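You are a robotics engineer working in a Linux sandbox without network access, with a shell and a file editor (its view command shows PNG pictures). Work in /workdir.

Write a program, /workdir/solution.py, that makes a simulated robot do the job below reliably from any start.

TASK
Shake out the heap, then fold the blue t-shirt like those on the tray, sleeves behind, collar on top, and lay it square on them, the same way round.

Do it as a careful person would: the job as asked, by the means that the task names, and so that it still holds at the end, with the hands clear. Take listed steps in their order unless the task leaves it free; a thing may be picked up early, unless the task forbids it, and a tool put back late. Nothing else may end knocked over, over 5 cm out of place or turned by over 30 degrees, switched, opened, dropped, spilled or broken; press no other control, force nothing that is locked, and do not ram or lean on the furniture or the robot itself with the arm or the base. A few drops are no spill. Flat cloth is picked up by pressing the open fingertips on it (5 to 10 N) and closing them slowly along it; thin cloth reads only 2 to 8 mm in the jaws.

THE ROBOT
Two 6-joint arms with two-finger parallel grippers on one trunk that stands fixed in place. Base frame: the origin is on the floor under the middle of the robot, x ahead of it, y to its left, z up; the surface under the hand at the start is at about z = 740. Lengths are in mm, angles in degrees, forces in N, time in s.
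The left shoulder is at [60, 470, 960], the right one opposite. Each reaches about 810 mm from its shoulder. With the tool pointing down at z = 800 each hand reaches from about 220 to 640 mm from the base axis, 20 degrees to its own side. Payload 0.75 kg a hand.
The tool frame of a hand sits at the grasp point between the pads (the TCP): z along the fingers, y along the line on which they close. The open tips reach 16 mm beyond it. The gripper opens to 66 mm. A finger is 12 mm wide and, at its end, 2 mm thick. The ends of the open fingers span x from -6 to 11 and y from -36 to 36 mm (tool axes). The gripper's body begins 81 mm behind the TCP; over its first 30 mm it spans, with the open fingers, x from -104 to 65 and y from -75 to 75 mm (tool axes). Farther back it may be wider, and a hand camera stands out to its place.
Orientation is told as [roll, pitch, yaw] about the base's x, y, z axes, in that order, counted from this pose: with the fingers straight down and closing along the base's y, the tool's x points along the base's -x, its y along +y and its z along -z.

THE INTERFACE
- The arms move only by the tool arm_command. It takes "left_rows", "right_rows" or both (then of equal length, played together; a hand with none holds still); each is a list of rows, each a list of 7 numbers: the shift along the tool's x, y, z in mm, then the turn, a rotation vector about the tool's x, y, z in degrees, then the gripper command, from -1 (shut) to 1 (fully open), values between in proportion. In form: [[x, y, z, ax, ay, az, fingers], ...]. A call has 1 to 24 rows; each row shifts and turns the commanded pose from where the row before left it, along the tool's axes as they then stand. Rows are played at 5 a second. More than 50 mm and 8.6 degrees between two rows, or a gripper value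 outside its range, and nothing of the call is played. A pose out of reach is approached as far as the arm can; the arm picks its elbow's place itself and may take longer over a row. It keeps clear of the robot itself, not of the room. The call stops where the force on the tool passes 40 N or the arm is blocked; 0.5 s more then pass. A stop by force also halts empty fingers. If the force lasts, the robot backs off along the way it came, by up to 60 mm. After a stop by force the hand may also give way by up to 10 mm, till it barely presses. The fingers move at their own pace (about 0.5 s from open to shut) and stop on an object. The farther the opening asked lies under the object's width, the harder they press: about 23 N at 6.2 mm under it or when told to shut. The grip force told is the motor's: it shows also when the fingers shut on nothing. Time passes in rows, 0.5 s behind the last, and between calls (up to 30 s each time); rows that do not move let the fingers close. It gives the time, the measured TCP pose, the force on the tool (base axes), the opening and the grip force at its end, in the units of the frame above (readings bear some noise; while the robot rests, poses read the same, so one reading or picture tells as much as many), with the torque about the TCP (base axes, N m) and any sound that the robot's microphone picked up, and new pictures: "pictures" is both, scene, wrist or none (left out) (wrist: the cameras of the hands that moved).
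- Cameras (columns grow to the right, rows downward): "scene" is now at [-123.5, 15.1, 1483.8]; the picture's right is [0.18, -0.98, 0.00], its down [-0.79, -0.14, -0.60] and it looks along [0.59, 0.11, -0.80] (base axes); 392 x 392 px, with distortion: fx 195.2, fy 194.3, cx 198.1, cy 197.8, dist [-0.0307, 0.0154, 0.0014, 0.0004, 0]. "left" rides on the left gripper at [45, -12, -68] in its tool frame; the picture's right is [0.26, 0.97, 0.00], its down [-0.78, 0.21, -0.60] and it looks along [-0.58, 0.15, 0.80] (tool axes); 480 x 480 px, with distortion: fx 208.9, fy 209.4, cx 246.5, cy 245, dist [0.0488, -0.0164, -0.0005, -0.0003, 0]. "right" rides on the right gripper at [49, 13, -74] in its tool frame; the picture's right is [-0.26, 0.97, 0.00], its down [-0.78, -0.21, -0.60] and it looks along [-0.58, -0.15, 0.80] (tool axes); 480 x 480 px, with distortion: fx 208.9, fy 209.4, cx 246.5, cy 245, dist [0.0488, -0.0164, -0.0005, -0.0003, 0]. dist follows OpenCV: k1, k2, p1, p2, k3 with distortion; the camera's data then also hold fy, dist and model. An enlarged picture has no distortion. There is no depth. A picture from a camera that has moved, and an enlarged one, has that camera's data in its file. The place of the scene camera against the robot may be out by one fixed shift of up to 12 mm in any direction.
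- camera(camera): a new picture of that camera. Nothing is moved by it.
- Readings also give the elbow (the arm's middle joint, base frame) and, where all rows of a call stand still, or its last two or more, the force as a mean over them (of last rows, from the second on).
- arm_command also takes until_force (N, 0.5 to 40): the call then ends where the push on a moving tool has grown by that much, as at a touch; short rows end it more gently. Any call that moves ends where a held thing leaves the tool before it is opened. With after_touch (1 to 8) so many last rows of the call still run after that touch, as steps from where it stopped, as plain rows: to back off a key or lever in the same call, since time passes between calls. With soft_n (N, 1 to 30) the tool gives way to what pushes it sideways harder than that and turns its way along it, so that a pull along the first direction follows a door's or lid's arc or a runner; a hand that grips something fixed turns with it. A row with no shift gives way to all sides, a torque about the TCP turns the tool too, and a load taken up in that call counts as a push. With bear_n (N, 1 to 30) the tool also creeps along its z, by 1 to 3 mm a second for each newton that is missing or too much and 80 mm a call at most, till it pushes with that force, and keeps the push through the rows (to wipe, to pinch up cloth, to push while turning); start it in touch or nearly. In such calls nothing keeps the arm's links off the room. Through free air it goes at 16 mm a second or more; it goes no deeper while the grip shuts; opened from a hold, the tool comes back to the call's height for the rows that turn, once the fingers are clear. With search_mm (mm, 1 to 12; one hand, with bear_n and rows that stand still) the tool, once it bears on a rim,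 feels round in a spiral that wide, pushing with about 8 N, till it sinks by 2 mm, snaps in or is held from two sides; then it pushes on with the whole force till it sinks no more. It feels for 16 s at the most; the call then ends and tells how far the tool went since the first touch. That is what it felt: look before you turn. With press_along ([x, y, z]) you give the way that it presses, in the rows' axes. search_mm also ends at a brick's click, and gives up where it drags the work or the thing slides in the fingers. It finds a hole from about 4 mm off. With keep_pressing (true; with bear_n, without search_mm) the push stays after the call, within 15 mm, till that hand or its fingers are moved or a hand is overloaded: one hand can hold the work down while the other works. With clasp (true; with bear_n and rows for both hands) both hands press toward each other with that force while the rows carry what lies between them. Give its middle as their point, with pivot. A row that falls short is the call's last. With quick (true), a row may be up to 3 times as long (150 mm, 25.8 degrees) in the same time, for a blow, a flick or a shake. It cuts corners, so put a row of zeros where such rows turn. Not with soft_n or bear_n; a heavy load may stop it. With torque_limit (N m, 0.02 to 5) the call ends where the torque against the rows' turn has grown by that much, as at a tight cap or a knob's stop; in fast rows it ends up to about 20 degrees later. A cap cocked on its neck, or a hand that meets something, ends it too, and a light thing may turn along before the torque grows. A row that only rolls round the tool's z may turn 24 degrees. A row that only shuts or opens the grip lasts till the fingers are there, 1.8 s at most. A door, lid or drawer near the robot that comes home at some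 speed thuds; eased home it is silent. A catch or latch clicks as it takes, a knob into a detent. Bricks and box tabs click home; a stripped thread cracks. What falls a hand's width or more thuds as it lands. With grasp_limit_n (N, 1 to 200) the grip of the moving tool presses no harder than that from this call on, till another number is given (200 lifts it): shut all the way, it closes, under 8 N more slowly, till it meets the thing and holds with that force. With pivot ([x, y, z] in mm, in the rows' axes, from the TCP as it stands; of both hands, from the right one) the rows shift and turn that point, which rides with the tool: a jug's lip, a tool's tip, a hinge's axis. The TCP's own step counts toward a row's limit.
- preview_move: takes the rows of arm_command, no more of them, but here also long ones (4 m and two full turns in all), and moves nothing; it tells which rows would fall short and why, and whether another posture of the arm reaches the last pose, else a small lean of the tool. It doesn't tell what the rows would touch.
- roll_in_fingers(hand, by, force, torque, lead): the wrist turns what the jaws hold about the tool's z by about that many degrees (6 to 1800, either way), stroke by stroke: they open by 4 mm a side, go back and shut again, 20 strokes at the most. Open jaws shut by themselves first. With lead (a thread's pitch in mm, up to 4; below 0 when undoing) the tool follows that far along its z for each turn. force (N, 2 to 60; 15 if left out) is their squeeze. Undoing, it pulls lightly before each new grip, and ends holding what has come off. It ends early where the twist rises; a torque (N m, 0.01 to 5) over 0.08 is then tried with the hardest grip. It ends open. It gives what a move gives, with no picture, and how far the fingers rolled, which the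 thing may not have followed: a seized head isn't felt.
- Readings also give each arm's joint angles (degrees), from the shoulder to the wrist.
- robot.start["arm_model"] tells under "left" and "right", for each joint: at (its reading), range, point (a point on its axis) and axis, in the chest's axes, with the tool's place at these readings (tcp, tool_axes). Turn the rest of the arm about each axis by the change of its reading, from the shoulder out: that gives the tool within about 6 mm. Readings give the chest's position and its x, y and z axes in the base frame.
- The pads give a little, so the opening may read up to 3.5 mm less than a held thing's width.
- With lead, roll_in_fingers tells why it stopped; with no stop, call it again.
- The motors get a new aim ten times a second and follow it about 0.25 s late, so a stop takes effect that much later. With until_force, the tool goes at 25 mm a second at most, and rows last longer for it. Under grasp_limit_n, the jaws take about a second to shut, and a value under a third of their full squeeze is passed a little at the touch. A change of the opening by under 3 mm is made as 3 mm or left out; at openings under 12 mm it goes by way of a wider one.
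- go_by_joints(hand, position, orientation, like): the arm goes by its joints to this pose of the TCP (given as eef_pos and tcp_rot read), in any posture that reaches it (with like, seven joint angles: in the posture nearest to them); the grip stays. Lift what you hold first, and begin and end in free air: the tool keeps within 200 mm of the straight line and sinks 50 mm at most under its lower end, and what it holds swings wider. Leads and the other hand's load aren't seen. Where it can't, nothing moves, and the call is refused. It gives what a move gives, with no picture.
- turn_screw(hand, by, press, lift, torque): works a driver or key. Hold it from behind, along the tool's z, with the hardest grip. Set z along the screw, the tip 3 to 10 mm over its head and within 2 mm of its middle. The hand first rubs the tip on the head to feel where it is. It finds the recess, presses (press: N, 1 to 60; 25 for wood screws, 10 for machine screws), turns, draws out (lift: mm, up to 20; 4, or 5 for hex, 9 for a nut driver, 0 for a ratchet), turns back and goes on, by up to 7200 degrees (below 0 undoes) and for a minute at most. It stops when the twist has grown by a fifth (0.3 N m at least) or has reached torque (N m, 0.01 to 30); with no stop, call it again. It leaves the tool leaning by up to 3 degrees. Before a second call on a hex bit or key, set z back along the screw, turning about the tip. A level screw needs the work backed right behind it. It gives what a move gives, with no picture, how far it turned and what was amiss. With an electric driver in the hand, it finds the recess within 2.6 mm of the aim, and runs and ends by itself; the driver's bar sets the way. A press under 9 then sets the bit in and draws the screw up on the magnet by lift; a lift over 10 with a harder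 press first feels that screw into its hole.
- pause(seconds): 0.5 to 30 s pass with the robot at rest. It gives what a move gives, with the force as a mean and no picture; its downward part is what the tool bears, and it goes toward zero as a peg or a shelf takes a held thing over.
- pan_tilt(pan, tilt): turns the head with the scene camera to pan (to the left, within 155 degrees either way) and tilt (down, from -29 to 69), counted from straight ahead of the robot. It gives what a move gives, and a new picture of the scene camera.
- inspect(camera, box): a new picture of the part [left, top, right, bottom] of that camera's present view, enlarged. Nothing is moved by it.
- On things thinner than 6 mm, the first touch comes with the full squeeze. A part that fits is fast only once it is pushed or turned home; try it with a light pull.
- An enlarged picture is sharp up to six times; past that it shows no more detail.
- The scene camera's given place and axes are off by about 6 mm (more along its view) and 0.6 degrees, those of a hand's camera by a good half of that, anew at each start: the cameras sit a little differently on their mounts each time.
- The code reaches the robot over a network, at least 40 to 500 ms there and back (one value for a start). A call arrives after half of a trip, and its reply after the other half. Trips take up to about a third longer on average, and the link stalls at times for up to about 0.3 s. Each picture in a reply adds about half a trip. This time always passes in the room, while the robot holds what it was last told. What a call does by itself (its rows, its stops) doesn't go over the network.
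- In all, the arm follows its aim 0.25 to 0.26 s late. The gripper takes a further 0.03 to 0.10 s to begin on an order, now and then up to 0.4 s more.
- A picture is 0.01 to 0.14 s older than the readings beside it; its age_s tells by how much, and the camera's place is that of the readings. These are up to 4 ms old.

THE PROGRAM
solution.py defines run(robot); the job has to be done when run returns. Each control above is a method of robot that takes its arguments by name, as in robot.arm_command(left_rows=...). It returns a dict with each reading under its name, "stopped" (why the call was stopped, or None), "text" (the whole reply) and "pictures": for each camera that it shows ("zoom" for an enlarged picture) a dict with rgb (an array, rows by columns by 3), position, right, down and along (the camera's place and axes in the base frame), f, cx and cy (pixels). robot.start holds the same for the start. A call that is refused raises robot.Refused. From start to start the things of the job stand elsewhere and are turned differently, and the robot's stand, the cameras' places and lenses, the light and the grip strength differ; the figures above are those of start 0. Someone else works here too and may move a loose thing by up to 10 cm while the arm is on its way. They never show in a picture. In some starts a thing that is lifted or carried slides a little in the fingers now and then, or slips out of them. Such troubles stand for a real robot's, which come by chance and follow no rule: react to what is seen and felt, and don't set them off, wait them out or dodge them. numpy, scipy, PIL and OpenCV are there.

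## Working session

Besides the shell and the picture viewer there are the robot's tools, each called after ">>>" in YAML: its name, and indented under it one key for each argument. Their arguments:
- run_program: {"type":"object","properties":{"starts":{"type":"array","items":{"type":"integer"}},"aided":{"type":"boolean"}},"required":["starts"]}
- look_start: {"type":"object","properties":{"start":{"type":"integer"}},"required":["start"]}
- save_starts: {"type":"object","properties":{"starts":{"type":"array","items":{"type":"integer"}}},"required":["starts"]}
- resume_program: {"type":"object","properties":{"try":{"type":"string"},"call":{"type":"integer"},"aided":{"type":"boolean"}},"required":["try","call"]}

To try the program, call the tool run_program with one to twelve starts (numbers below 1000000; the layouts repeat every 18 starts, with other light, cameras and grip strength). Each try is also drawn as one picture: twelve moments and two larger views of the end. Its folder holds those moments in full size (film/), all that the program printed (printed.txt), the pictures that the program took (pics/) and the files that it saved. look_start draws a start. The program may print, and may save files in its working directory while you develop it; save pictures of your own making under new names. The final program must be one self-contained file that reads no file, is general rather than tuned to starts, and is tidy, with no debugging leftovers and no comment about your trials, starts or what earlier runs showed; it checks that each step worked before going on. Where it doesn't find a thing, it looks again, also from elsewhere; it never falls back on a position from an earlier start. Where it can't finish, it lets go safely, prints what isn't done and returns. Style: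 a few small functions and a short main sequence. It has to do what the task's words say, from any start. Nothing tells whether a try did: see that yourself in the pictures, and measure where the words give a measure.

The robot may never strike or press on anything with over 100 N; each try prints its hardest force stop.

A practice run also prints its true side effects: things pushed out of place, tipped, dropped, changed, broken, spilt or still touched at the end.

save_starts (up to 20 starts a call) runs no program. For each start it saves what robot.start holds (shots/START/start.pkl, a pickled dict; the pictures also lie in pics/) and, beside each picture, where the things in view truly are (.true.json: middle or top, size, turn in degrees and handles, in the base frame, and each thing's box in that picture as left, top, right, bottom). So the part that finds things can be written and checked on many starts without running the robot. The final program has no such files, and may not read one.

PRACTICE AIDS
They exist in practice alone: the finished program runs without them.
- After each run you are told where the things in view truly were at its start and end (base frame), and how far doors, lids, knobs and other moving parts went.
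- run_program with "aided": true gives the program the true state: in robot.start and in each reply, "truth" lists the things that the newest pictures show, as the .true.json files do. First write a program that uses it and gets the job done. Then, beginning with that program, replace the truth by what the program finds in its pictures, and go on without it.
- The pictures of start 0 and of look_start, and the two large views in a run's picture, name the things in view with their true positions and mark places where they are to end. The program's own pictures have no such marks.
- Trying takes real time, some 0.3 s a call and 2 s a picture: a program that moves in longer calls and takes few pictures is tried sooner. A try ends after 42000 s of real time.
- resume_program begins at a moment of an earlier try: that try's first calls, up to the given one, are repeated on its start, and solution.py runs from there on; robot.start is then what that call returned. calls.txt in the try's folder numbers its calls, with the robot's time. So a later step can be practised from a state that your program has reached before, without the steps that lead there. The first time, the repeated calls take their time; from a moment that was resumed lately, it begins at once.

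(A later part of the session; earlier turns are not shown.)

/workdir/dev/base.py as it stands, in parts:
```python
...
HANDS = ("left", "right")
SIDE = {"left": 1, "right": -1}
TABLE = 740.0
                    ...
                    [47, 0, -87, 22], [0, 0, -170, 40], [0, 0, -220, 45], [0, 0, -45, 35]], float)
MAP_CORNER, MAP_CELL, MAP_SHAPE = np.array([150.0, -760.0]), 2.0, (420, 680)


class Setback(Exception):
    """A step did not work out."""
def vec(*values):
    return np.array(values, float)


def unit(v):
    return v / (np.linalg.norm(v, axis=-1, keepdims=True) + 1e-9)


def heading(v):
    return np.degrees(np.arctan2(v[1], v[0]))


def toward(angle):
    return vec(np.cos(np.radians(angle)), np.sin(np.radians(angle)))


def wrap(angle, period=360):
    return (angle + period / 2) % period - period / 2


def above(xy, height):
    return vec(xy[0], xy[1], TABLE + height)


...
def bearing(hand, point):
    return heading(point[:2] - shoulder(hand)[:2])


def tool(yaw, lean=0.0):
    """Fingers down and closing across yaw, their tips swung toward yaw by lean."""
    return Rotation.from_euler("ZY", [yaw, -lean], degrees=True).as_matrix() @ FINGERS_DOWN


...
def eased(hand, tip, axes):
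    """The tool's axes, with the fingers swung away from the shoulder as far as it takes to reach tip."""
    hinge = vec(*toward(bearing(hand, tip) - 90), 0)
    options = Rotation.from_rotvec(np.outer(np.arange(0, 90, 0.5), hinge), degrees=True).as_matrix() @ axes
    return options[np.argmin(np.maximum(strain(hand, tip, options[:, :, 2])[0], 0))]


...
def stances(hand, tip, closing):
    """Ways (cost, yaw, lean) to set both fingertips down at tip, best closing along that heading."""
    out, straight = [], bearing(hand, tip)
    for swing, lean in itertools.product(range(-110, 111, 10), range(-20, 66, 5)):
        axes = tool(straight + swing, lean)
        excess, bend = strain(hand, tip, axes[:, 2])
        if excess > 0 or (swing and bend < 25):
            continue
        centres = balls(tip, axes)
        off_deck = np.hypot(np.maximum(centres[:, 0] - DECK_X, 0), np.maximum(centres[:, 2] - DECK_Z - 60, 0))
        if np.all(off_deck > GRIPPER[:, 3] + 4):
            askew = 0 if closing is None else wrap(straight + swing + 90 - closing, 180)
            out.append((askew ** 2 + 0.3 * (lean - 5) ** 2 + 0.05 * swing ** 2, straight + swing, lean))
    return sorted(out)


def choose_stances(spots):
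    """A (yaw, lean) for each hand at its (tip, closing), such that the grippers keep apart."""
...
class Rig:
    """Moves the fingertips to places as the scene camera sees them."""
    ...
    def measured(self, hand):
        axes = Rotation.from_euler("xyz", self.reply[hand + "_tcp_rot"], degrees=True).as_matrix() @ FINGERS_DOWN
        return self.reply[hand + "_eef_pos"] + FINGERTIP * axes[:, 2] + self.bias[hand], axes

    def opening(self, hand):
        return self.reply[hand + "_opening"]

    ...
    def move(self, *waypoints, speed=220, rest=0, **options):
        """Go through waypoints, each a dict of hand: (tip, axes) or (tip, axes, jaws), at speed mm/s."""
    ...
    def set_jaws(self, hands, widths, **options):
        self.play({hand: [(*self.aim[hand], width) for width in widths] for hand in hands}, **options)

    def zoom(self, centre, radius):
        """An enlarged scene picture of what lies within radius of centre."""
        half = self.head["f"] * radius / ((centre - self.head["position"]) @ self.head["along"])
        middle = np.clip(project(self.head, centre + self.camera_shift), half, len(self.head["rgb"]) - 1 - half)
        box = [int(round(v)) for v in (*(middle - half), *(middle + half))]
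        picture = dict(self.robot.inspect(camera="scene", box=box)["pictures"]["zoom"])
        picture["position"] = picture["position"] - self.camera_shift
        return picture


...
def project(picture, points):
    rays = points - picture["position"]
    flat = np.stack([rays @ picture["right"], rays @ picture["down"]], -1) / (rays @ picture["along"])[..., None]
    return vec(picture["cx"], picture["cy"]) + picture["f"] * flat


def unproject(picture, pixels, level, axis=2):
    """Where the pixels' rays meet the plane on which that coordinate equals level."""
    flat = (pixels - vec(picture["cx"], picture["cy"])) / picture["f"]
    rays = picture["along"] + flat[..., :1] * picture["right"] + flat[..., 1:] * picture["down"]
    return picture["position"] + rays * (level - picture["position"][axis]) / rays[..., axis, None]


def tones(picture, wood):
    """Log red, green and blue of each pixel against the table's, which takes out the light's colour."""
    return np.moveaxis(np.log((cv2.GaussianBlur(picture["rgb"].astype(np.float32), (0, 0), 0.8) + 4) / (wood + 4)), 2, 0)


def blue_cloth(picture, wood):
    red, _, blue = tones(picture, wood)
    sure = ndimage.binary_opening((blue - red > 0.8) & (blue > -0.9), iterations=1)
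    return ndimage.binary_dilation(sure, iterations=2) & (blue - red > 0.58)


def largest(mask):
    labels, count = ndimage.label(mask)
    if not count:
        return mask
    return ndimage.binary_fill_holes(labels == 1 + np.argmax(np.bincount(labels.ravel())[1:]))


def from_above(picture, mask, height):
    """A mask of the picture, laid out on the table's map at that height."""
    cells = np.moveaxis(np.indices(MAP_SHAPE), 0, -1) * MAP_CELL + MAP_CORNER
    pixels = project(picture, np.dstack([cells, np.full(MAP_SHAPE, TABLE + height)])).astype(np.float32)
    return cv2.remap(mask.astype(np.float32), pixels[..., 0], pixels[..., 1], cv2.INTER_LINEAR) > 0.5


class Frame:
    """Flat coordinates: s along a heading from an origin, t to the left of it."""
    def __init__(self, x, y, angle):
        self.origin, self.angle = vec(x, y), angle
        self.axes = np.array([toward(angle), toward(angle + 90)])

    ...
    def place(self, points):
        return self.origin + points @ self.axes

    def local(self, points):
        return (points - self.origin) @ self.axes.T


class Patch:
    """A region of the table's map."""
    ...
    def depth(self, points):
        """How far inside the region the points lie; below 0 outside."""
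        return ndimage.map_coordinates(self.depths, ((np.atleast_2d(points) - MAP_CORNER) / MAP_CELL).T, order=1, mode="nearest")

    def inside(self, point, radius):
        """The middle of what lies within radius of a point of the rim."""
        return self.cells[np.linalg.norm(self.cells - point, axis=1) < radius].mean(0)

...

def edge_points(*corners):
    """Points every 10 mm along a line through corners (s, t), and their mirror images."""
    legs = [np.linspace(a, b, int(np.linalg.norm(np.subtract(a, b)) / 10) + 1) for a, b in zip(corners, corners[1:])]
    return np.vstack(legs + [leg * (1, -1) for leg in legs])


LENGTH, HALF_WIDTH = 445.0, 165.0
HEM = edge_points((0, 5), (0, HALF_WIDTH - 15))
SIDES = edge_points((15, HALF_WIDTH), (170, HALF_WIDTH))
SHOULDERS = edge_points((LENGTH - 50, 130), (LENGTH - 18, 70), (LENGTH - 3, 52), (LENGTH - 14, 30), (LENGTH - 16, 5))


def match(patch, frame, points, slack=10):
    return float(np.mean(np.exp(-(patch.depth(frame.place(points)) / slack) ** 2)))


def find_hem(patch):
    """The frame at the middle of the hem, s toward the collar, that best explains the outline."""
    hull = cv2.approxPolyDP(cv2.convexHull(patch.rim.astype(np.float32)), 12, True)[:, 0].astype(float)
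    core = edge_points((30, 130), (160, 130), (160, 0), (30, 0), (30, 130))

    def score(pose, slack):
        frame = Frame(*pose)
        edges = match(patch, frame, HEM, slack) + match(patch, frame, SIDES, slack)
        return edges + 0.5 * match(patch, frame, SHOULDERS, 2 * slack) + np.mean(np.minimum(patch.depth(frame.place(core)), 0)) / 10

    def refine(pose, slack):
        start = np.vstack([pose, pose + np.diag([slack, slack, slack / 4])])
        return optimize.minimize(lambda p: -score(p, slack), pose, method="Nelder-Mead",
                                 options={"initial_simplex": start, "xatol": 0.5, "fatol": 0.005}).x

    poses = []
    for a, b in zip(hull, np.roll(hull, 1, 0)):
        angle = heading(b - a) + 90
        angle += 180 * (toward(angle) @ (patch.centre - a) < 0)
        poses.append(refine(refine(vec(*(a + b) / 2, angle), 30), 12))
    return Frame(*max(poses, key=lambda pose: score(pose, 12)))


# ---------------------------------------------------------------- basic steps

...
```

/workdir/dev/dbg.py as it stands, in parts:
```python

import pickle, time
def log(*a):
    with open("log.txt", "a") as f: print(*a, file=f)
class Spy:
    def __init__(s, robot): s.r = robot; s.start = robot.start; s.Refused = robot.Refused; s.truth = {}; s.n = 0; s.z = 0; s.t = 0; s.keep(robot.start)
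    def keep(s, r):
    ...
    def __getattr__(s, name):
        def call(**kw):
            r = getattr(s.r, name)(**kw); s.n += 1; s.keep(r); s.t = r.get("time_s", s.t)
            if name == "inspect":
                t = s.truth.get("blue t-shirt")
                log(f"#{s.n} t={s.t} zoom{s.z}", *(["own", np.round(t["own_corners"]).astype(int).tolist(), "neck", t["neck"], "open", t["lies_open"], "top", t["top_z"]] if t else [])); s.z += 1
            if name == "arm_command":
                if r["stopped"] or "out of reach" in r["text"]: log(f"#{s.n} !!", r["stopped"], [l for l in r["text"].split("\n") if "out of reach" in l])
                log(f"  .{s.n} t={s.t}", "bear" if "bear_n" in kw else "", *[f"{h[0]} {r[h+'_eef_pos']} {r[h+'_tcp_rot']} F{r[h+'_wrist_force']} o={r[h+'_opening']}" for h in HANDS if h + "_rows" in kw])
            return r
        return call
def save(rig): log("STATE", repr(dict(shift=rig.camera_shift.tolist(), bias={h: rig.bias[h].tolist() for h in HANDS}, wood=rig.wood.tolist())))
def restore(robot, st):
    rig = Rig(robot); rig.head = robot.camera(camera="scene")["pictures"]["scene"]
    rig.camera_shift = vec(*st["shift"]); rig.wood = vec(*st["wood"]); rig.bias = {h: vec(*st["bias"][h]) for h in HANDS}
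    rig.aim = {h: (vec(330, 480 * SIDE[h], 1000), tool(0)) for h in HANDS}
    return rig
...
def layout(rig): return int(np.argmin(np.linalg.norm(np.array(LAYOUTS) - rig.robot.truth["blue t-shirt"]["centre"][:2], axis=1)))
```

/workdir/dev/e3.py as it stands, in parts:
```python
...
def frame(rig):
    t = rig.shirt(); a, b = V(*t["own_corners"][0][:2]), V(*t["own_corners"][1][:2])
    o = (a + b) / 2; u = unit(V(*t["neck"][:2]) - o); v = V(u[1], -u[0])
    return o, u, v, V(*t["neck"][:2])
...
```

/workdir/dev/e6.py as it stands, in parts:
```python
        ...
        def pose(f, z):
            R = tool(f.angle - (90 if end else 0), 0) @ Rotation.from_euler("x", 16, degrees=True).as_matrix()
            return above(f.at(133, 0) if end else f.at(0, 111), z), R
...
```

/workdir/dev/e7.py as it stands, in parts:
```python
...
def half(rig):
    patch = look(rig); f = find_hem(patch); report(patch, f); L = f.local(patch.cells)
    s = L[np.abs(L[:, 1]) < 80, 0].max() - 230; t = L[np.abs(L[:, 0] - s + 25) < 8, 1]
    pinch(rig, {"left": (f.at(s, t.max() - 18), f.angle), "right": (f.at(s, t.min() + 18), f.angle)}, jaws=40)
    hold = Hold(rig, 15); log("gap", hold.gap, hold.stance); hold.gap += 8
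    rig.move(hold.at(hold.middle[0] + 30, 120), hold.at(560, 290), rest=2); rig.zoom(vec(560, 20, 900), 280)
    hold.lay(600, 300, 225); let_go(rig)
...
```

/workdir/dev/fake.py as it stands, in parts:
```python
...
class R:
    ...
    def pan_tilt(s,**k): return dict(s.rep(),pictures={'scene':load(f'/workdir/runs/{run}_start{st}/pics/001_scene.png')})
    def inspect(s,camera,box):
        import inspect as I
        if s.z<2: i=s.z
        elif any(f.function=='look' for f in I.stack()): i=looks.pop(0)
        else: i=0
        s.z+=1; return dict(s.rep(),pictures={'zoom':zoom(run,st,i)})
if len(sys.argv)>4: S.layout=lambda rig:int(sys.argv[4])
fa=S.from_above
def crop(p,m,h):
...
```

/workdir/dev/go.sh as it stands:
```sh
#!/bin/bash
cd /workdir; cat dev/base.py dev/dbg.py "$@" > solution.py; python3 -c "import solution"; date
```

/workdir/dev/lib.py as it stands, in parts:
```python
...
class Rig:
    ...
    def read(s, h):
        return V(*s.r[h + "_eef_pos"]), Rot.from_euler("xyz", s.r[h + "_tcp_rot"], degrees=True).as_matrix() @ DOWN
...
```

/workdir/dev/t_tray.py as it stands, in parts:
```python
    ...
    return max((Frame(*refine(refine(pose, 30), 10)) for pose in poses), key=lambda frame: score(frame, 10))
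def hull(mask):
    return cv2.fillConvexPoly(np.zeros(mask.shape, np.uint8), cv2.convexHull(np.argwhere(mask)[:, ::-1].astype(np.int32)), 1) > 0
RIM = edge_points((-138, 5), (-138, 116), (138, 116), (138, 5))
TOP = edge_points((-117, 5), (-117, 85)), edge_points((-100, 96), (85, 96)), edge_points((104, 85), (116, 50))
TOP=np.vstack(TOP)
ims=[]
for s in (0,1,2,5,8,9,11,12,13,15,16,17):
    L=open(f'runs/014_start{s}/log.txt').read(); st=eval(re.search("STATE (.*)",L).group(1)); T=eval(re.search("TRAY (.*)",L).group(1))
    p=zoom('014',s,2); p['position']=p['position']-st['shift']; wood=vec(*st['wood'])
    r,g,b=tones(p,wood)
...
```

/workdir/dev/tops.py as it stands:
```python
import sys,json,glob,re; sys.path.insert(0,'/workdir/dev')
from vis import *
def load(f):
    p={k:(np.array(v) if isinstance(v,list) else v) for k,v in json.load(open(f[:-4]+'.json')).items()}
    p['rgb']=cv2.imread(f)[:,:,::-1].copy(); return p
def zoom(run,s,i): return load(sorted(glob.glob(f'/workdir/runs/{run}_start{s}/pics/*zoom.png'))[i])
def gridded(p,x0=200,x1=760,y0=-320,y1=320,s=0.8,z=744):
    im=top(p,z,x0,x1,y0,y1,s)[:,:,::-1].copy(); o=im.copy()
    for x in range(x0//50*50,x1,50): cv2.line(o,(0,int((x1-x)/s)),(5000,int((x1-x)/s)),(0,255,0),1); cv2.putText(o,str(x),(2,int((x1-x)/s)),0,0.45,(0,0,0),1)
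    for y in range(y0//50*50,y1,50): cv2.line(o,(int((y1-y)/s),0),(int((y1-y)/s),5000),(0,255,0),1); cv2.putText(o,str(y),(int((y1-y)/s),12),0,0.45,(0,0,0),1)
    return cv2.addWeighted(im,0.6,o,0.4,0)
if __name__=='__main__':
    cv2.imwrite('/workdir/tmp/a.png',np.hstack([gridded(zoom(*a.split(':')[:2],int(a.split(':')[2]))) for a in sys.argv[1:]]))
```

```bash
cd /workdir && cp dev/base.py dev/base_013.py && python3 - <<'E'
s=open('dev/base.py').read()
head=s[:s.index("def edge_points")]
head=head.replace('''        self.origin, self.angle = vec(x, y), angle
''','''        self.origin, self.angle, self.pose = vec(x, y), angle, vec(x, y, angle)
''')
head=head.replace('''def from_above(picture, mask, height):
    """A mask of the picture, laid out on the table's map at that height."""
    cells = np.moveaxis(np.indices(MAP_SHAPE), 0, -1) * MAP_CELL + MAP_CORNER
    pixels = project(picture, np.dstack([cells, np.full(MAP_SHAPE, TABLE + height)])).astype(np.float32)
''','''def hull(mask):
    outline = cv2.convexHull(np.argwhere(mask)[:, ::-1].astype(np.int32))
    return cv2.fillConvexPoly(np.zeros(mask.shape, np.uint8), outline, 1) > 0


def from_above(picture, mask, height):
    """A mask of the picture, laid out on the table's map at that height."""
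    pixels = project(picture, np.dstack([MAP, np.full(MAP_SHAPE, TABLE + height)])).astype(np.float32)
''')
head=head.replace('''(420, 680)
''','''(420, 680)
MAP = np.moveaxis(np.indices(MAP_SHAPE), 0, -1) * MAP_CELL + MAP_CORNER
''')
head+='''def edge_points(*corners):
    """Points every 10 mm along a line through corners (s, t), and their mirror images."""
    legs = [np.linspace(a, b, int(np.linalg.norm(np.subtract(a, b)) / 10) + 1) for a, b in zip(corners, corners[1:])]
    return np.vstack(legs + [leg * (1, -1) for leg in legs])


def match(patch, frame, points, slack=10):
    """The share of the frame's points that lie on the patch's rim."""
    return float(np.mean(np.exp(-(patch.depth(frame.place(points)) / slack) ** 2)))


def best_frame(score, poses):
    """The frame with the highest score(frame, slack), sought from each of the poses."""
    def refine(pose, slack):
        start = np.vstack([pose, pose + np.diag([slack, slack, slack / 4])])
        return optimize.minimize(lambda p: -score(Frame(*p), slack), pose, method="Nelder-Mead",
                                 options={"initial_simplex": start, "xatol": 0.5, "fatol": 0.005}).x

    return max((Frame(*refine(refine(pose, 30), 12)) for pose in poses), key=lambda frame: score(frame, 12))


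# ---------------------------------------------------------------- finding the shirt and the tray

HALF_WIDTH = 165.0
HEM = edge_points((0, 5), (0, HALF_WIDTH - 15))
SIDES = edge_points((15, HALF_WIDTH), (170, HALF_WIDTH))
BODY = edge_points((30, 130), (160, 130), (160, 0), (30, 0), (30, 130))
HALF_FOLD = np.vstack([HEM, edge_points((8, HALF_WIDTH), (20, HALF_WIDTH))])
TRAY_RIM = edge_points((-138, 5), (-138, 116), (138, 116), (138, 5))
PILE_LENGTH, PILE_WIDTH, PILE_HEIGHT = 229.0, 189.0, 47.0


def sun_within(picture, wood, region, height):
    """The middle of the sun that is printed on a shirt's front, if it shows in that region of the map."""
    red, _, blue = tones(picture, wood)
    sun = largest(ndimage.binary_opening(region & from_above(picture, (blue - red < -0.35) & (red > -0.2), height), iterations=2))
    return Patch(sun).centre if sun.sum() * MAP_CELL ** 2 > 500 else None


def look(rig, height=5, centre=(480, 40), radius=380):
    """The blue shirt's patch on the table's map, with the place of its sun."""
    picture = rig.zoom(above(centre, height), radius)
    mask = largest(from_above(picture, blue_cloth(picture, rig.wood), height))
    if mask.sum() * MAP_CELL ** 2 < 8000:
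        raise Setback("the blue t-shirt is not in view")
    shirt = Patch(mask)
    shirt.sun = sun_within(picture, rig.wood, mask, height)
    return shirt


def find_hem(shirt):
    """The frame at the middle of the hem, s toward the collar, that best explains the outline."""
    def score(frame, slack):
        overhang = np.mean(np.minimum(shirt.depth(frame.place(BODY)), 0))
        return match(shirt, frame, HEM, slack) + match(shirt, frame, SIDES, slack) + overhang / 10

    outline = cv2.approxPolyDP(cv2.convexHull(shirt.rim.astype(np.float32)), 12, True)[:, 0].astype(float)
    poses = []
    for a, b in zip(outline, np.roll(outline, 1, 0)):
        angle = heading(b - a) + 90
        poses.append(vec(*(a + b) / 2, wrap(angle + 180 * (toward(angle) @ (shirt.centre - a) < 0))))
    return best_frame(score, poses)


def find_half_fold(shirt):
    """The frame at the middle of the fold across the shirt, s toward the collar."""
    start = Frame(*shirt.sun, HALF_PLACE.angle)
    fold = best_frame(lambda frame, slack: match(shirt, frame, HEM, slack), [vec(*start.at(-85, 0), start.angle)])
    right, left = sides_at(shirt, fold, 14)
    return Frame(*fold.at(0, np.median([(right + left) / 2, *(fold.local(shirt.sun)[1] + vec(-3, 3))])), fold.angle)


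def sides_at(shirt, frame, s):
    cells = frame.local(shirt.cells)
    across = cells[np.abs(cells[:, 0] - s) < 6, 1]
    return (across.min(), across.max()) if len(across) else (0.0, 0.0)


def collar_at(shirt, frame):
    cells = frame.local(shirt.cells)
    return cells[np.abs(cells[:, 1]) < 80, 0].max(initial=0)


def find_tray(rig, expected=None):
    """The frame at the tray's middle, s toward the collars of the shirts on it."""
    centre, radius = ((450, -400), 360) if expected is None else (expected.origin, 290)
    picture = rig.zoom(above(centre, 0), radius)
    red, green, blue = tones(picture, rig.wood)
    brown = from_above(picture, (red - green > 0.17) & (green < -0.75) & (green - blue < 0.45), 6)
    brown = largest(ndimage.binary_closing(brown & (MAP[..., 0] < 850), iterations=2))
    if brown.sum() * MAP_CELL ** 2 < 4000:
        raise Setback("the tray is not in view")
    region = hull(brown)
    patch = Patch(region)
    tray = best_frame(lambda frame, slack: match(patch, frame, TRAY_RIM, slack), [vec(*patch.centre, a) for a in range(-90, 90, 30)])
    if expected is not None:
        return Frame(*tray.origin, expected.angle + wrap(tray.angle - expected.angle, 180))
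    sun = sun_within(picture, rig.wood, region, PILE_HEIGHT)
    if sun is None:
        raise Setback("the shirts on the tray are not in view")
    return Frame(*tray.origin, wrap(tray.angle + 180 * (tray.local(sun)[0] > 0)))


# ---------------------------------------------------------------- basic moves

def park(rig, hands=HANDS):
    rig.move({hand: (vec(320, 480 * SIDE[hand], 1050), tool(0), 66) for hand in hands}, speed=400, quick=True)


def sight(rig, hand):
    """How far from their reading the camera sees the shut fingertips."""
    tip, axes = rig.measured(hand)
    picture = rig.zoom(tip, 90)
    red, green, blue = tones(picture, rig.wood)
    dark = largest((np.maximum(green, blue) < -0.55) & (red < green + 0.05))
    seen = unproject(picture, np.argwhere(dark)[:, ::-1], tip[2]) - tip
    seen = seen[np.linalg.norm(seen, axis=1) < 45]
    if not len(seen):
        raise Setback("the fingertips are not in view")
    along = seen @ unit(unproject(picture, project(picture, tip + 10 * axes[:, 2]), tip[2]) - tip)
    return seen[along > along.max() - 2].mean(0)


def calibrate(rig):
    """Aim the head, learn the table's colour, and see where the camera puts each hand's fingertips."""
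    rig.head = rig.robot.pan_tilt(pan=-8, tilt=50)["pictures"]["scene"]
    spots = np.array([above(xy, 0) for xy in itertools.product(range(300, 700, 20), range(-250, 350, 20))])
    columns, rows = np.round(project(rig.head, spots)).astype(int).T
    rig.wood = np.median(rig.head["rgb"][rows, columns], 0)
    rig.move({hand: (vec(470, 135 * SIDE[hand], 925), tool(12 * SIDE[hand]), 0) for hand in HANDS}, rest=2)
    offsets = {hand: sight(rig, hand) for hand in HANDS}
    rig.camera_shift = np.mean(list(offsets.values()), 0)
    for hand in HANDS:
        rig.bias[hand] = offsets[hand] - rig.camera_shift
        rig.aim[hand] = (rig.tip(hand) + rig.bias[hand], rig.aim[hand][1])
    park(rig)


def pinch(rig, spots, jaws=40, level=0):
    """Press the open fingertips on the cloth at each hand's (place, closing heading) and shut them."""
    chosen = choose_stances({hand: (above(xy, level), closing) for hand, (xy, closing) in spots.items()})
    rig.stance.update(chosen)

    def poses(height):
        return {hand: (above(spots[hand][0], level + height), tool(*way), jaws) for hand, way in chosen.items()}

    rig.move(poses(130), speed=400, quick=True)
    rig.move(poses(40), poses(8), speed=160)
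    rig.set_jaws(spots, [jaws] * 3, bear_n=6)
    rig.set_jaws(spots, [jaws * 0.65, 14, 0], bear_n=6)
    if any(rig.opening(hand) < 1.8 for hand in spots):
        let_go(rig, list(spots), jaws)
        raise Setback("a pinch caught too little cloth")


def let_go(rig, hands=HANDS, jaws=30):
    rig.set_jaws(hands, [jaws])
    rig.move({hand: (rig.tip(hand) - 45 * rig.aim[hand][1][:, 2], rig.aim[hand][1]) for hand in hands},
             {hand: (rig.tip(hand) - 60 * rig.aim[hand][1][:, 2] + vec(0, 0, 70), rig.aim[hand][1]) for hand in hands})
    park(rig, hands)


class Hold:
    """Cloth held in both hands."""

    def __init__(self, rig):
        line = (rig.tip("left") - rig.tip("right"))[:2]
        self.rig, self.gap = rig, np.linalg.norm(line)
        self.start = Frame(*(rig.tip("left") + rig.tip("right"))[:2] / 2, wrap(heading(line) - 90))
        self.stance = {hand: (yaw - self.start.angle, lean) for hand, (yaw, lean) in rig.stance.items()}

    def at(self, frame, s, height, roll=0):
        """Poses to the left and right of the frame's s axis, the fingertips swung along it by roll."""
        swing = Rotation.from_rotvec(vec(*frame.axes[1], 0) * -roll, degrees=True).as_matrix()
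        return {hand: (above(frame.at(s, SIDE[hand] * self.gap / 2), height), swing @ tool(yaw + frame.angle, lean))
                for hand, (yaw, lean) in self.stance.items()}

    def go(self, frame, *points, **options):
        self.rig.move(*[self.at(frame, *point) for point in points], **options)
        if min(self.rig.opening(hand) for hand in HANDS) < 0.6:
            raise Setback("the cloth slipped out of the fingers")

    def shake(self, frame, s, height):
        self.go(frame, *[(s + 35, height - 45), (s - 35, height + 25)] * 3, (s, height), speed=700, quick=True, rest=2)

    def stretch(self, frame, s, height, most):
        while self.gap < most:
            self.gap += 30
            self.go(frame, (s, height))
            reached = np.linalg.norm(self.rig.measured("left")[0] - self.rig.measured("right")[0])
            if self.gap - reached > 16:
                self.gap = reached - 15
                return
'''
open('dev/base.py','w').write(head)
E
cat > dev/steps.py <<'E'


# ---------------------------------------------------------------- the tray

RIM_GRIPS = (((133, 0), -90), ((0, 111), 0))    # where the rim is taken, and the hand's yaw there


def rim_pose(tray, grip, height, outward=0.0):
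    """The right hand astride the tray's rim, leaning away from the pile."""
    spot, yaw = vec(*grip[0]), grip[1]
    axes = tool(tray.angle + yaw) @ Rotation.from_euler("x", 18, degrees=True).as_matrix()
    return above(tray.place(spot + (outward + 0.3 * max(height - 12, 0)) * unit(spot)), height), axes


def rim_in_reach(tray, grip):
    tip, axes = rim_pose(tray, grip, 5)
    return tip[0] > 290 and eased("right", tip, axes)[:, 2] @ axes[:, 2] > np.cos(np.radians(28))


def close_to(a, b, distance, angle):
    return np.linalg.norm(a.origin - b.origin) < distance and abs(wrap(a.angle - b.angle)) < angle


class Tray:
    """The tray with the pile, which the right hand slides to where both hands reach it, and back."""

    def __init__(self, rig):
        self.rig = rig
        self.frame = self.home = find_tray(rig)
        self.away = False

    def locate(self):
        self.frame = find_tray(self.rig, self.frame)
        if not self.away:
            self.home = self.frame
        return self.frame

    def take_rim(self, grip):
        """Pinch the rim. Gives the offset from the seen rim to the fingertips, or None if that failed."""
        rig, tray = self.rig, self.frame
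        rig.move({"right": (*rim_pose(tray, grip, 140, -20), 0)}, speed=400, quick=True)
        rig.move({"right": rim_pose(tray, grip, 70, 15)}, rest=2)
        offset = -sight(rig, "right")
        if not close_to(self.locate(), tray, 12, 5):
            park(rig, ["right"])
            return None
        (high, axes), (low, _) = rim_pose(tray, grip, 60, 2), rim_pose(tray, grip, 14, 2)
        rig.move({"right": (high + offset, axes, 24)}, {"right": (low + offset, axes)}, speed=80)
        rig.set_jaws(["right"], [24] * 5, bear_n=4)
        rig.set_jaws(["right"], [0])
        if 2.5 < rig.opening("right") < 9:
            return rig.tip("right") + vec(0, 0, 1) - rim_pose(tray, grip, 0)[0]
        let_go(rig, ["right"], 20)
        return None

    def slide(self, goal):
        rig = self.rig
        for _ in range(5):
            if close_to(self.locate(), goal, 18, 6):
                return
            way = [Frame(*pose) for pose in np.linspace(self.frame.pose, goal.pose, 11)]
            parts = {grip: list(itertools.takewhile(lambda tray: rim_in_reach(tray, grip), way)) for grip in RIM_GRIPS}
            grip = max(RIM_GRIPS, key=lambda g: len(parts[g]))
            if len(parts[grip]) < 2:
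                break
            offset = self.take_rim(grip)
            if offset is None:
                continue
            self.away, way = True, parts[grip][1:]
            for _ in range(3):
                rig.move(*[{"right": (tip + offset, axes)} for tip, axes in (rim_pose(tray, grip, 0) for tray in way)], speed=90)
                self.frame = way[-1]
                if grip != RIM_GRIPS[0] or close_to(self.locate(), parts[grip][-1], 7, 2.5):
                    break
                way = [Frame(*way[-1].pose + np.clip(parts[grip][-1].pose - self.frame.pose, (-30, -30, -12), (30, 30, 12)))]
            let_go(rig, ["right"], 16)
        raise Setback("the tray could not be slid into place")

    def put_back(self):
        if self.away:
            self.slide(self.home)
            self.away = False


# ---------------------------------------------------------------- the steps

AHEAD = Frame(0, 15, 0)             # along which the shirt is shaken out and spread
HALF_PLACE = Frame(433, 222, -72)   # where the fold across the shirt is laid down
TRAY_PLACE = Frame(465, -205, -72)  # where both hands reach the pile


def lay_by_corners(rig, shirt, chance):
    """Take the heap by two far corners, shake it out and lay it down toward the robot."""
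    def doubt(point, cover):
        turned_away = unit(point - shirt.inside(point, 35)) @ unit(point - rig.head["position"][:2])
        return 400 * max(cover, 0.32) + 90 * max(turned_away, 0) ** 2 + chance()

    corners = [(shirt.inside(point, 28), doubt(point, cover)) for point, cover in shirt.corners()]
    pairs = [(np.linalg.norm(a - b) + 0.6 * (a[1] - b[1]) - da - db, a, b)
             for (a, da), (b, db) in itertools.permutations(corners, 2) if a[1] > b[1]]
    for _, *points in sorted(pairs, key=lambda pair: -pair[0]):
        if all(stances(hand, above(point, 0), None) for hand, point in zip(HANDS, points)):
            break
    pinch(rig, {hand: (point, bearing(hand, point) + 90) for hand, point in zip(HANDS, points)}, jaws=50)
    hold = Hold(rig)
    hold.go(hold.start, (10, 120))
    hold.gap, hold.stance = max(320, min(hold.gap, 500)), {"left": (-70, 0), "right": (70, 0)}
    hold.go(AHEAD, (520, 420))
    hold.stretch(AHEAD, 520, 420, 470)
    hold.shake(AHEAD, 520, 420)
    hold.go(AHEAD, (650, 360), speed=300, quick=True)
    hold.go(AHEAD, (650, 300), (350, 25), (320, 10), speed=200)
    let_go(rig)


def hem_corners(shirt, hem):
    """Where to pinch the hem's two corners, the one farther to the left first."""
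    spots = []
    for side in (1, -1):
        corner = shirt.rim[np.argmin(np.linalg.norm(shirt.rim - hem.at(-15, side * (HALF_WIDTH + 15)), axis=1))]
        spots.append(corner + vec(15, -18 * side) @ hem.axes)
    return sorted(spots, key=lambda spot: -spot[1])


def fling(hold):
    hold.go(AHEAD, (560, 510), rest=3)
    hold.go(AHEAD, (640, 505), (720, 480), (730, 400), (690, 320), (630, 260), speed=700, quick=True)


def lay_by_hem(rig, shirt, hem):
    """Take the shirt by its hem, shake it and spread it with the collar away from the robot."""
    pinch(rig, {hand: (spot, hem.angle + 90 - 25 * SIDE[hand]) for hand, spot in zip(HANDS, hem_corners(shirt, hem))})
    hold = Hold(rig)
    hold.gap, hold.stance = min(hold.gap, 285), {"left": (-25, 15), "right": (25, 15)}
    hold.go(AHEAD, (500, 200), (480, 520))
    hold.shake(AHEAD, 480, 520)
    fling(hold)
    hold.go(AHEAD, (360, 28), (279, 10), speed=200)
    let_go(rig)


def fold_in_half(rig, shirt, hem):
    """Lift the spread shirt by both sides and lay its upper half down on its lower half."""
    s = collar_at(shirt, hem) - PILE_LENGTH
    right, left = sides_at(shirt, hem, s - 25)
    pinch(rig, {"left": (hem.at(s, left - 18), hem.angle), "right": (hem.at(s, right + 18), hem.angle)})
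    hold = Hold(rig)
    hold.gap += 8
    hold.go(hold.start, (30, 120))
    hold.go(AHEAD, (520, 300))
    hold.go(HALF_PLACE, (240, 300), (265, 270), speed=150, rest=2)
    hold.go(HALF_PLACE, (265, 225), (35, 25), (0, 10), speed=180)
    let_go(rig)


def lift_by_side(rig, shirt, fold):
    """Lift the halved shirt along the line of its right side fold."""
    top = collar_at(shirt, fold)
    pinch(rig, {"left": (fold.at(20, -98), fold.angle + 90), "right": (fold.at(top - 50, -98), fold.angle + 90)})
    hold = Hold(rig)
    hold.gap += 8
    hold.go(hold.start, (35, 130), (70, 400))
    return hold


def lay_on_pile(hold, across):
    """Let the hanging left side down on the pile, then draw the front back over it and over the right side."""
    top = PILE_HEIGHT
    hold.go(across, (45, top + 365), speed=180, rest=3)
    hold.go(across, (50, top + 340), (215, top + 175), speed=130)
    hold.go(across, (125, top + 140, 15), (80, top + 75, 30), (35, top + 26, 40), (10, top + 16, 40), speed=110)


def fold_onto_pile(rig, tray):
    tray.slide(TRAY_PLACE)
    pile = Frame(*tray.frame.at(-3, -3), tray.frame.angle + 1)
    shirt = look(rig, 8)
    hold = lift_by_side(rig, shirt, find_half_fold(shirt))
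    lay_on_pile(hold, Frame(*pile.at(-15, -PILE_WIDTH / 2), pile.angle + 90))
    let_go(rig, jaws=20)


def lies_halved(shirt):
    if shirt.sun is None:
        return False
    fold = find_half_fold(shirt)
    return match(shirt, fold, HEM) > 0.6 and abs(collar_at(shirt, fold) - PILE_LENGTH) < 30 and close_to(fold, HALF_PLACE, 120, 25)


def lies_spread(shirt, hem):
    return shirt.sun is not None and abs(hem.angle) < 25 and collar_at(shirt, hem) > 360 and shirt.area > 115000


def next_step(rig, tray):
    """Look how the shirt lies and do what comes next. True once it lies on the pile."""
    shirt = look(rig)
    if lies_halved(shirt):
        fold_onto_pile(rig, tray)
        return True
    tray.put_back()
    hem = find_hem(shirt)
    if min(match(shirt, hem, HEM), match(shirt, hem, SIDES)) < 0.55:
        lay_by_corners(rig, shirt, lambda: 0)
    elif lies_spread(shirt, hem):
        fold_in_half(rig, shirt, hem)
    else:
        lay_by_hem(rig, shirt, hem)
    return False
E
cat > dev/e9.py <<'E'
def fling(hold):
    k = K % 3
    if k == 0:
        hold.go(AHEAD, (600, 510), rest=3)
        hold.go(AHEAD, (665, 505), (725, 480), (730, 400), (690, 320), (630, 260), speed=700, quick=True)
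    elif k == 1:
        hold.go(AHEAD, (540, 515), rest=3)
        hold.go(AHEAD, (635, 505), (720, 480), (730, 400), (690, 320), (630, 260), speed=700, quick=True)
    else:
        hold.go(AHEAD, (480, 520), rest=3)
        hold.go(AHEAD, (600, 510), (700, 480), (710, 370), (660, 270), speed=700, quick=True)
    hold.rig.zoom(vec(650, 20, 800), 300)
def lay_on_pile(hold, across):
    top = PILE_HEIGHT; r = (40, 10)[K // 3 % 2]; e = (10, 0)[K // 3 % 2]; c = above(across.at(95, -15), 55)
    hold.go(across, (45, top + 365), speed=180, rest=3); hold.rig.zoom(c + vec(0, 0, 100), 280)
    hold.go(across, (50, top + 340), (215, top + 175), speed=130); hold.rig.zoom(c, 220)
    hold.go(across, (125, top + 140, r * .4), (80, top + 75, r * .75), (35, top + 26, r), (e, top + 16, r), speed=110); hold.rig.zoom(c, 220)
def run(robot):
    global K
    t0 = time.time(); rig = Rig(Spy(robot)); K = layout(rig); log("K", K); trace()
    try:
        calibrate(rig); tray = Tray(rig); save(rig, tray)
        for _ in range(6):
            try:
                if next_step(rig, tray): break
            except Setback as e:
                log("SETBACK", e)
                if min(rig.jaws.values()) < 60: raise
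        rig.zoom(above(tray.frame.origin, 55), 200)
        tray.put_back(); rig.zoom(above(tray.frame.origin, 55), 200)
    except Setback as e: log("GIVEUP", e)
    log("real", time.time() - t0)
E
python3 - <<'E'
s=open('/workdir/dev/dbg.py').read()
s=s.replace("def save(rig): log(\"STATE\", repr(dict(","def save(rig, tray=None): log(\"STATE\", repr(dict(home=tray and tray.home.pose.tolist(), ")
s=s.replace("vec(330, 480 * SIDE[h], 1000)","vec(320, 480 * SIDE[h], 1050)")
s=s.replace('''                log(f"#{s.n} t={s.t} zoom{s.z}", *(["own", np.round(t["own_corners"]).astype(int).tolist(), "neck", t["neck"], "open", t["lies_open"], "top", t["top_z"]] if t else [])); s.z += 1''',
'''                who = sys._getframe(2).f_code.co_name; o = [(x["centre"], x["yaw"]) for x in (s.truth.get("linen tray"), s.truth.get("folded white t-shirt")) if x]
                log(f"#{s.n} t={s.t} zoom{s.z} {who}", *(["own", np.round(t["own_corners"]).astype(int).tolist(), "neck", t["neck"], "open", t["lies_open"], "top", t["top_z"], "| corners", np.round(t["corners"]).astype(int).tolist(), "| tray", o] if t else [])); s.z += 1''')
s=s.replace("import pickle, time","import pickle, time, sys")
s+='''def brief(v):
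    if isinstance(v, Frame): return "F" + str(np.round(v.pose).astype(int).tolist())
    if isinstance(v, Patch): return f"patch {v.area} sun {None if getattr(v, 'sun', None) is None else v.sun.round()}"
    if isinstance(v, np.ndarray): return str(v.round(1).tolist())
    return str(v) if isinstance(v, (bool, np.bool_, int, float, str, type(None), tuple, dict, list)) else "."
def trace():
    def wrap_(name, f, before):
        def g(*a, **k):
            if before: log("STEP", name, "after", SPY.n, *[brief(x) for x in a])
            r = f(*a, **k)
            if name == "find_hem": log("  hem", brief(r), [round(match(a[0], r, P), 2) for P in (HEM, SIDES)], round(collar_at(a[0], r)), brief(a[0]))
            elif name == "find_half_fold": log("  fold", brief(r), round(match(a[0], r, HEM), 2), round(collar_at(a[0], r)), np.round(sides_at(a[0], r, 14)), r.local(a[0].sun).round(), a[0].area)
            elif not before: log("  " + name, brief(r))
            return r
        return g
    G = globals()
    for n in ("lay_by_corners", "lay_by_hem", "fold_in_half", "fold_onto_pile", "lift_by_side", "lay_on_pile", "put_down", "turn_over", "take_off", "drag_out"):
        if n in G: G[n] = wrap_(n, G[n], True)
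    for n in ("find_hem", "find_half_fold", "find_tray", "sight", "find_pile", "misfit"):
        if n in G: G[n] = wrap_(n, G[n], False)
'''
s=s.replace("def __init__(s, robot): s.r = robot;","def __init__(s, robot): globals()['SPY'] = s; s.r = robot;")
open('/workdir/dev/dbg.py','w').write(s)
f=open('/workdir/dev/fake.py').read()
a=f.index("fa=S.from_above")
f=f[:a]+'''STATE={'tray':S.Frame(*eval(sys.argv[5])) if len(sys.argv)>5 else S.Frame(504,-405,11)}
def ft(rig,expected=None): return expected or STATE['tray']
S.find_tray=ft
if hasattr(S,'find_pile'): S.find_pile=lambda rig,tray: tray
sg=S.sight
S.sight=lambda rig,h: sg(rig,h) if rig.robot.r.z<2 else np.zeros(3)
fa=S.from_above
def moved(p,m,h):
    if len(looks)>1 or len(sys.argv[3].split(','))<5: return fa(p,m,h)
    M=S.MAP; S.MAP=S.Frame(285,15,0).place(S.HALF_PLACE.local(M)); r=fa(p,m,h); S.MAP=M; return r
S.from_above=moved
S.run(R())
print(''.join(l[:200] for l in open('log.txt') if not l.startswith(('  .','#'))))
'''
f=f.replace("i=looks.pop(0)","i=looks.pop(0) if looks else 6")
open('/workdir/dev/fake.py','w').write(f)
E
sed -i 's#dev/base.py dev/dbg.py#dev/base.py dev/steps.py dev/dbg.py#' dev/go.sh; dev/go.sh dev/e9.py; python3 dev/fake.py 013 6 2,3,4,6,6 2
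```

```text
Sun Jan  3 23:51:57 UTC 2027
K 2
  sight [3.2, 4.2, 0.0]
  sight [6.4, -4.5, 0.0]
  find_tray F[504, -405, 11]
STATE {'home': [504.0, -405.0, 11.0], 'shift': [4.8216068897931725, -0.16322198171177904, 0.0], 'bias': {'left': [-1.616602303643064, 4.319672536707756, 0.0], 'right': [1.616602303643064, -4.319672536  hem F[531, 150, -96] [0.58, 0.0] 189 patch 37728.0 sun None
STEP lay_by_corners after 6 . patch 37728.0 sun None .
  hem F[607, 13, 179] [0.91, 0.97] 308 patch 107604.0 sun None
STEP lay_by_hem after 24 . patch 107604.0 sun None F[607, 13, 179]
  fold F[530, 159, -90] 0.49 400 [-258.  112.] [161.   3.] 138892.0
  hem F[275, -4, 0] [0.95, 0.92] 403 patch 138892.0 sun [534.  -1.]
STEP fold_in_half after 38 . patch 138892.0 sun [534.  -1.] F[275, -4, 0]
CLOSE 12 [ 574.  109. 1054.] [ 444.  -96. 1056.]
  fold F[433, 220, -72] 0.88 230 [-166.  166.] [81.  1.] 84120.0
STEP fold_onto_pile after 50 . .
  find_tray F[504, -405, 11]
  sight [0.0, 0.0, 0.0]
  find_tray F[504, -405, 11]
  find_tray F[465, -205, -72]
  find_tray F[465, -205, -72]
  fold F[432, 222, -73] 0.89 229 [-166.  166.] [81.  1.] 83472.0
STEP lift_by_side after 60 . patch 83472.0 sun [458. 145.] F[432, 222, -73]
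STEP lay_on_pile after 65 . F[367, -220, 19]
JOINT right [ 456. -285.  859.] 369 [   4.   24.  116.   74.   55. -172.] 8.0
JOINT right [ 445. -289.  846.] 352 [  3.  24. 120.  79.  54. 180.] 352.0
JOINT right [ 434. -292.  834.] 337 [  3.  25. 124.  84.  54. 171.] 9.0
JOINT right [ 423. -296.  821.] 322 [  2.  27. 127.  88.  54. 162.] 9.0
JOINT right [ 411. -300.  816.] 311 [  1.  27. 129.  89.  55. 159.] 3.0
JOINT right [ 399. -304.  811.] 300 [  0.  27. 132.  90.  55. 156.] 3.0
JOINT right [ 399. -304.  811.] 300 [  0.  27. 132.  90.  55. 156.] 0.0
JOINT right [ 394. -323.  823.] 294 [ -3.  24. 133.  86.  56. 158.] 4.0
JOINT right [ 390. -341.  835.] 290 [ -7.  21. 134.  82.  58. 160.] 4.0
DECK -9 [ 283. -125.  860.]
JOINT right [ 388. -347.  874.] 290 [ -8.  13. 134.  76.  60. 169.] 9.0
JOINT right [ 387. -354.  913.] 294 [-10.   6. 133.  71.  63. 177.] 9.0
JOINT right [ 376. -369.  932.] 272 [ -10.   -4.  138.   68.   57. -163.] 340.0
  find_tray F[465, -205, -72]
  sight [0.0, 0.0, 0.0]
  find_tray F[465, -205, -72]
  find_tray F[504, -405, 11]
  find_tray F[504, -405, 11]
real 1.4593749046325684
```

```bash
cd /workdir && python3 - <<'E'
s=open('dev/base.py').read()
s=s.replace("range(-110, 111, 10), range(-20, 66, 5)","range(-140, 141, 10), range(-20, 66, 5)")
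s=s.replace("if excess > 0 or (swing and bend < 25):","if excess > 0 or (swing and bend < 25) or abs(swing) + abs(lean) > 155:")
s=s.replace("0.05 * swing ** 2","0.02 * swing ** 2")
open('dev/base.py','w').write(s)
s=open('dev/steps.py').read()
s=s.replace("hold.go(AHEAD, (520, 300))","hold.go(Frame(510, 10, HALF_PLACE.angle / 2), (0, 310))")
s=s.replace("""    hold.gap += 8
    hold.go(hold.start, (35, 130), (70, 400))""","""    hold.gap += 8
    hold.stance["left"] = (hold.stance["left"][0], 30)
    hold.go(hold.start, (35, 130), (70, 400))""")
s=s.replace("Frame(465, -205, -72)","Frame(475, -200, -72)")
open('dev/steps.py','w').write(s)
s=open('dev/dbg.py').read()
s=s.replace('"sight", "find_pile"','"sight", "choose_stances", "find_pile"').replace("    if isinstance(v, np.ndarray)","    if isinstance(v, dict): return str({k: np.round(x).tolist() for k, x in v.items()})\n    if isinstance(v, np.ndarray)")
open('dev/dbg.py','w').write(s)
E
dev/go.sh dev/e9.py; python3 dev/fake.py 013 6 2,3,4,6,6 2 | grep -v "find_tray\|sight\|STATE"; python3 dev/fake.py 013 1 2,2 2 550,-413,-8 | head -8| grep -v "find_tray\|sight\|STATE"; grep bear tmp/log.txt | head -1;  python3 dev/fake.py 013 7 2,3,4,6,6 3 550,-413,-8 | grep  "JOINT\|DECK\|CLOSE\|SETB\|GIVE"
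```

```text
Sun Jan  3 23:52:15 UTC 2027
K 2
STEP lay_by_corners after 6 . patch 37728.0 sun None .
  choose_stances {'left': [-42.0, 5.0], 'right': [41.0, 30.0]}
  hem F[607, 13, 179] [0.91, 0.97] 308 patch 107604.0 sun None
STEP lay_by_hem after 24 . patch 107604.0 sun None F[607, 13, 179]
  choose_stances {'left': [-31.0, 15.0], 'right': [24.0, 15.0]}
  fold F[530, 159, -90] 0.49 400 [-258.  112.] [161.   3.] 138892.0
  hem F[275, -4, 0] [0.95, 0.92] 403 patch 138892.0 sun [534.  -1.]
STEP fold_in_half after 38 . patch 138892.0 sun [534.  -1.] F[275, -4, 0]
  choose_stances {'left': [-90.0, 5.0], 'right': [89.0, 5.0]}
  fold F[433, 220, -72] 0.88 230 [-166.  166.] [81.  1.] 84120.0
STEP fold_onto_pile after 50 . .
  fold F[432, 222, -73] 0.89 229 [-166.  166.] [81.  1.] 83472.0
STEP lift_by_side after 60 . patch 83472.0 sun [458. 145.] F[432, 222, -73]
  choose_stances {'left': [-76.0, 10.0], 'right': [-74.0, -20.0]}
STEP lay_on_pile after 65 . F[377, -215, 19]
JOINT right [ 439. -283.  837.] 305 [ 16.  14. 131.  96.  22.  -7.] 20.0
JOINT right [ 428. -287.  825.] 286 [ 16.  15. 135. 113.  24. -26.] 19.0
JOINT right [ 416. -291.  820.] 273 [ 16.  15. 138. 118.  25. -31.] 5.0
JOINT right [ 404. -295.  815.] 261 [ 16.  15. 140. 122.  26. -36.] 5.0
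JOINT right [ 404. -295.  815.] 261 [ 16.  15. 140. 122.  26. -36.] 0.0
JOINT right [ 394. -307.  831.] 248 [ 14.  10. 143. 115.  26. -30.] 7.0
JOINT right [ 383. -318.  847.] 237 [ 12.   5. 145. 107.  26. -23.] 8.0
JOINT right [ 380. -322.  887.] 241 [ 11.  -5. 144.  85.  25.   0.] 24.0
JOINT right [ 376. -326.  928.] 252 [ 10. -13. 142.  65.  29.  22.] 22.0
real 1.6904664039611816

  .9 t=8.9 bear l [411.0, 16.0, 764.0] [0.0, -5.0, -52.31] F[0, 0, 0] o=50.0 r [476.0, -196.0, 764.0] [-0.0, -5.0, 33.58] F[0, 0, 0] o=50.0Traceback (most recent call last):
  File "/workdir/dev/fake.py", line 59, in <module>
    S.run(R())
    ~~~~~^^^^^
  File "/workdir/solution.py", line 775, in run
    if next_step(rig, tray): break
       ~~~~~~~~~^^^^^^^^^^^
  File "/workdir/solution.py", line 689, in next_step
    shirt = look(rig)
  File "/workdir/solution.py", line 341, in look
    picture = rig.zoom(above(centre, height), radius)
  File "/workdir/solution.py", line 196, in zoom
    picture = dict(self.robot.inspect(camera="scene", box=box)["pictures"]["zoom"])
                   ~~~~~~~~~~~~~~~~~~^^^^^^^^^^^^^^^^^^^^^^^^^
  File "/workdir/solution.py", line 712, in call
    r = getattr(s.r, name)(**kw); s.n += 1; s.keep(r); s.t = r.get("time_s", s.t)
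  File "/workdir/dev/fake.py", line 46, in inspect
    s.z+=1; return dict(s.rep(),pictures={'zoom':zoom(run,st,i)})
                                                 ~~~~^^^^^^^^^^
  File "/workdir/dev/tops.py", line 6, in zoom
    def zoom(run,s,i): return load(sorted(glob.glob(f'/workdir/runs/{run}_start{s}/pics/*zoom.png'))[i])
                                   ~~~~~~~~~~~~~~~~~~~~~~~~~~~~~~~~~~~~~~~~~~~~~~~~~~~~~~~~~~~~~~~~~^^^
IndexError: list index out of range
```

```bash
cd /workdir && python3 - <<'E'
s=open('dev/steps.py').read()
s=s.replace("""    hold.stance["left"] = (hold.stance["left"][0], 30)
""","""    hold.stance = {"left": (hold.stance["left"][0], 32), "right": (hold.stance["right"][0], 0)}
""")
open('dev/steps.py','w').write(s)
E
dev/go.sh dev/e9.py; python3 dev/fake.py 013 6 2,3,4,6,6 2 | grep  "JOINT\|DECK\|CLOSE\|SETB\|GIVE"
```

```text
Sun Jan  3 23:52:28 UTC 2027
JOINT right [ 448. -274.  851.] 326 [ 30.  12. 126. -38.  10. 138.] 19.0
JOINT right [ 437. -278.  838.] 305 [  30.   12.  131.  -88.    7. -171.] 310.0
JOINT right [ 426. -282.  826.] 285 [  31.   13.  135. -134.   11. -124.] 47.0
JOINT right [ 414. -286.  821.] 273 [  31.   13.  138. -140.   13. -118.] 6.0
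JOINT right [ 402. -290.  816.] 261 [  32.   12.  140. -144.   14. -113.] 5.0
JOINT right [ 402. -290.  816.] 261 [  32.   12.  140. -144.   14. -113.] 0.0
JOINT right [ 389. -295.  833.] 248 [  33.    7.  143. -135.   13. -122.] 9.0
JOINT right [ 375. -299.  850.] 236 [  34.    1.  145. -120.   11. -136.] 15.0
JOINT right [ 370. -301.  891.] 243 [ 34.  -8. 144. -63.  11. 166.] 302.0
JOINT right [ 366. -302.  932.] 256 [ 34. -15. 141. -33.  18. 135.] 31.0
JOINT right [ 360. -325.  949.] 264 [ 27. -20. 139.  -4.  25.  93.] 43.0
```

```bash
cd /workdir && python3 - <<'E'
s=open('dev/steps.py').read()
s=s.replace("""    hold.stance = {"left": (hold.stance["left"][0], 32), "right": (hold.stance["right"][0], 0)}
""","""    hold.stance = {hand: (yaw, -25 * SIDE[hand] * np.sign(wrap(yaw))) for hand, (yaw, _) in hold.stance.items()}
""")
open('dev/steps.py','w').write(s)
E
sed -i 's/r = (40, 10)/r = (35, 10)/' dev/e9.py
dev/go.sh dev/e9.py; python3 dev/fake.py 013 6 2,3,4,6,6 2 | grep  "JOINT\|DECK\|CLOSE\|SETB\|GIVE"
```

```text
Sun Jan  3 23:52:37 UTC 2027
JOINT right [ 430. -287.  825.] 305 [ 13.  17. 131.  91.  28.  -5.] 15.0
JOINT right [ 418. -292.  820.] 293 [ 13.  16. 133.  95.  29. -10.] 5.0
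JOINT right [ 406. -296.  815.] 280 [ 12.  16. 136.  99.  29. -15.] 5.0
JOINT right [ 406. -296.  815.] 280 [ 12.  16. 136.  99.  29. -15.] 0.0
JOINT right [ 398. -308.  832.] 270 [ 10.  11. 138.  92.  30.  -9.] 7.0
JOINT right [ 390. -321.  848.] 262 [  8.   7. 140.  85.  31.  -4.] 7.0
```

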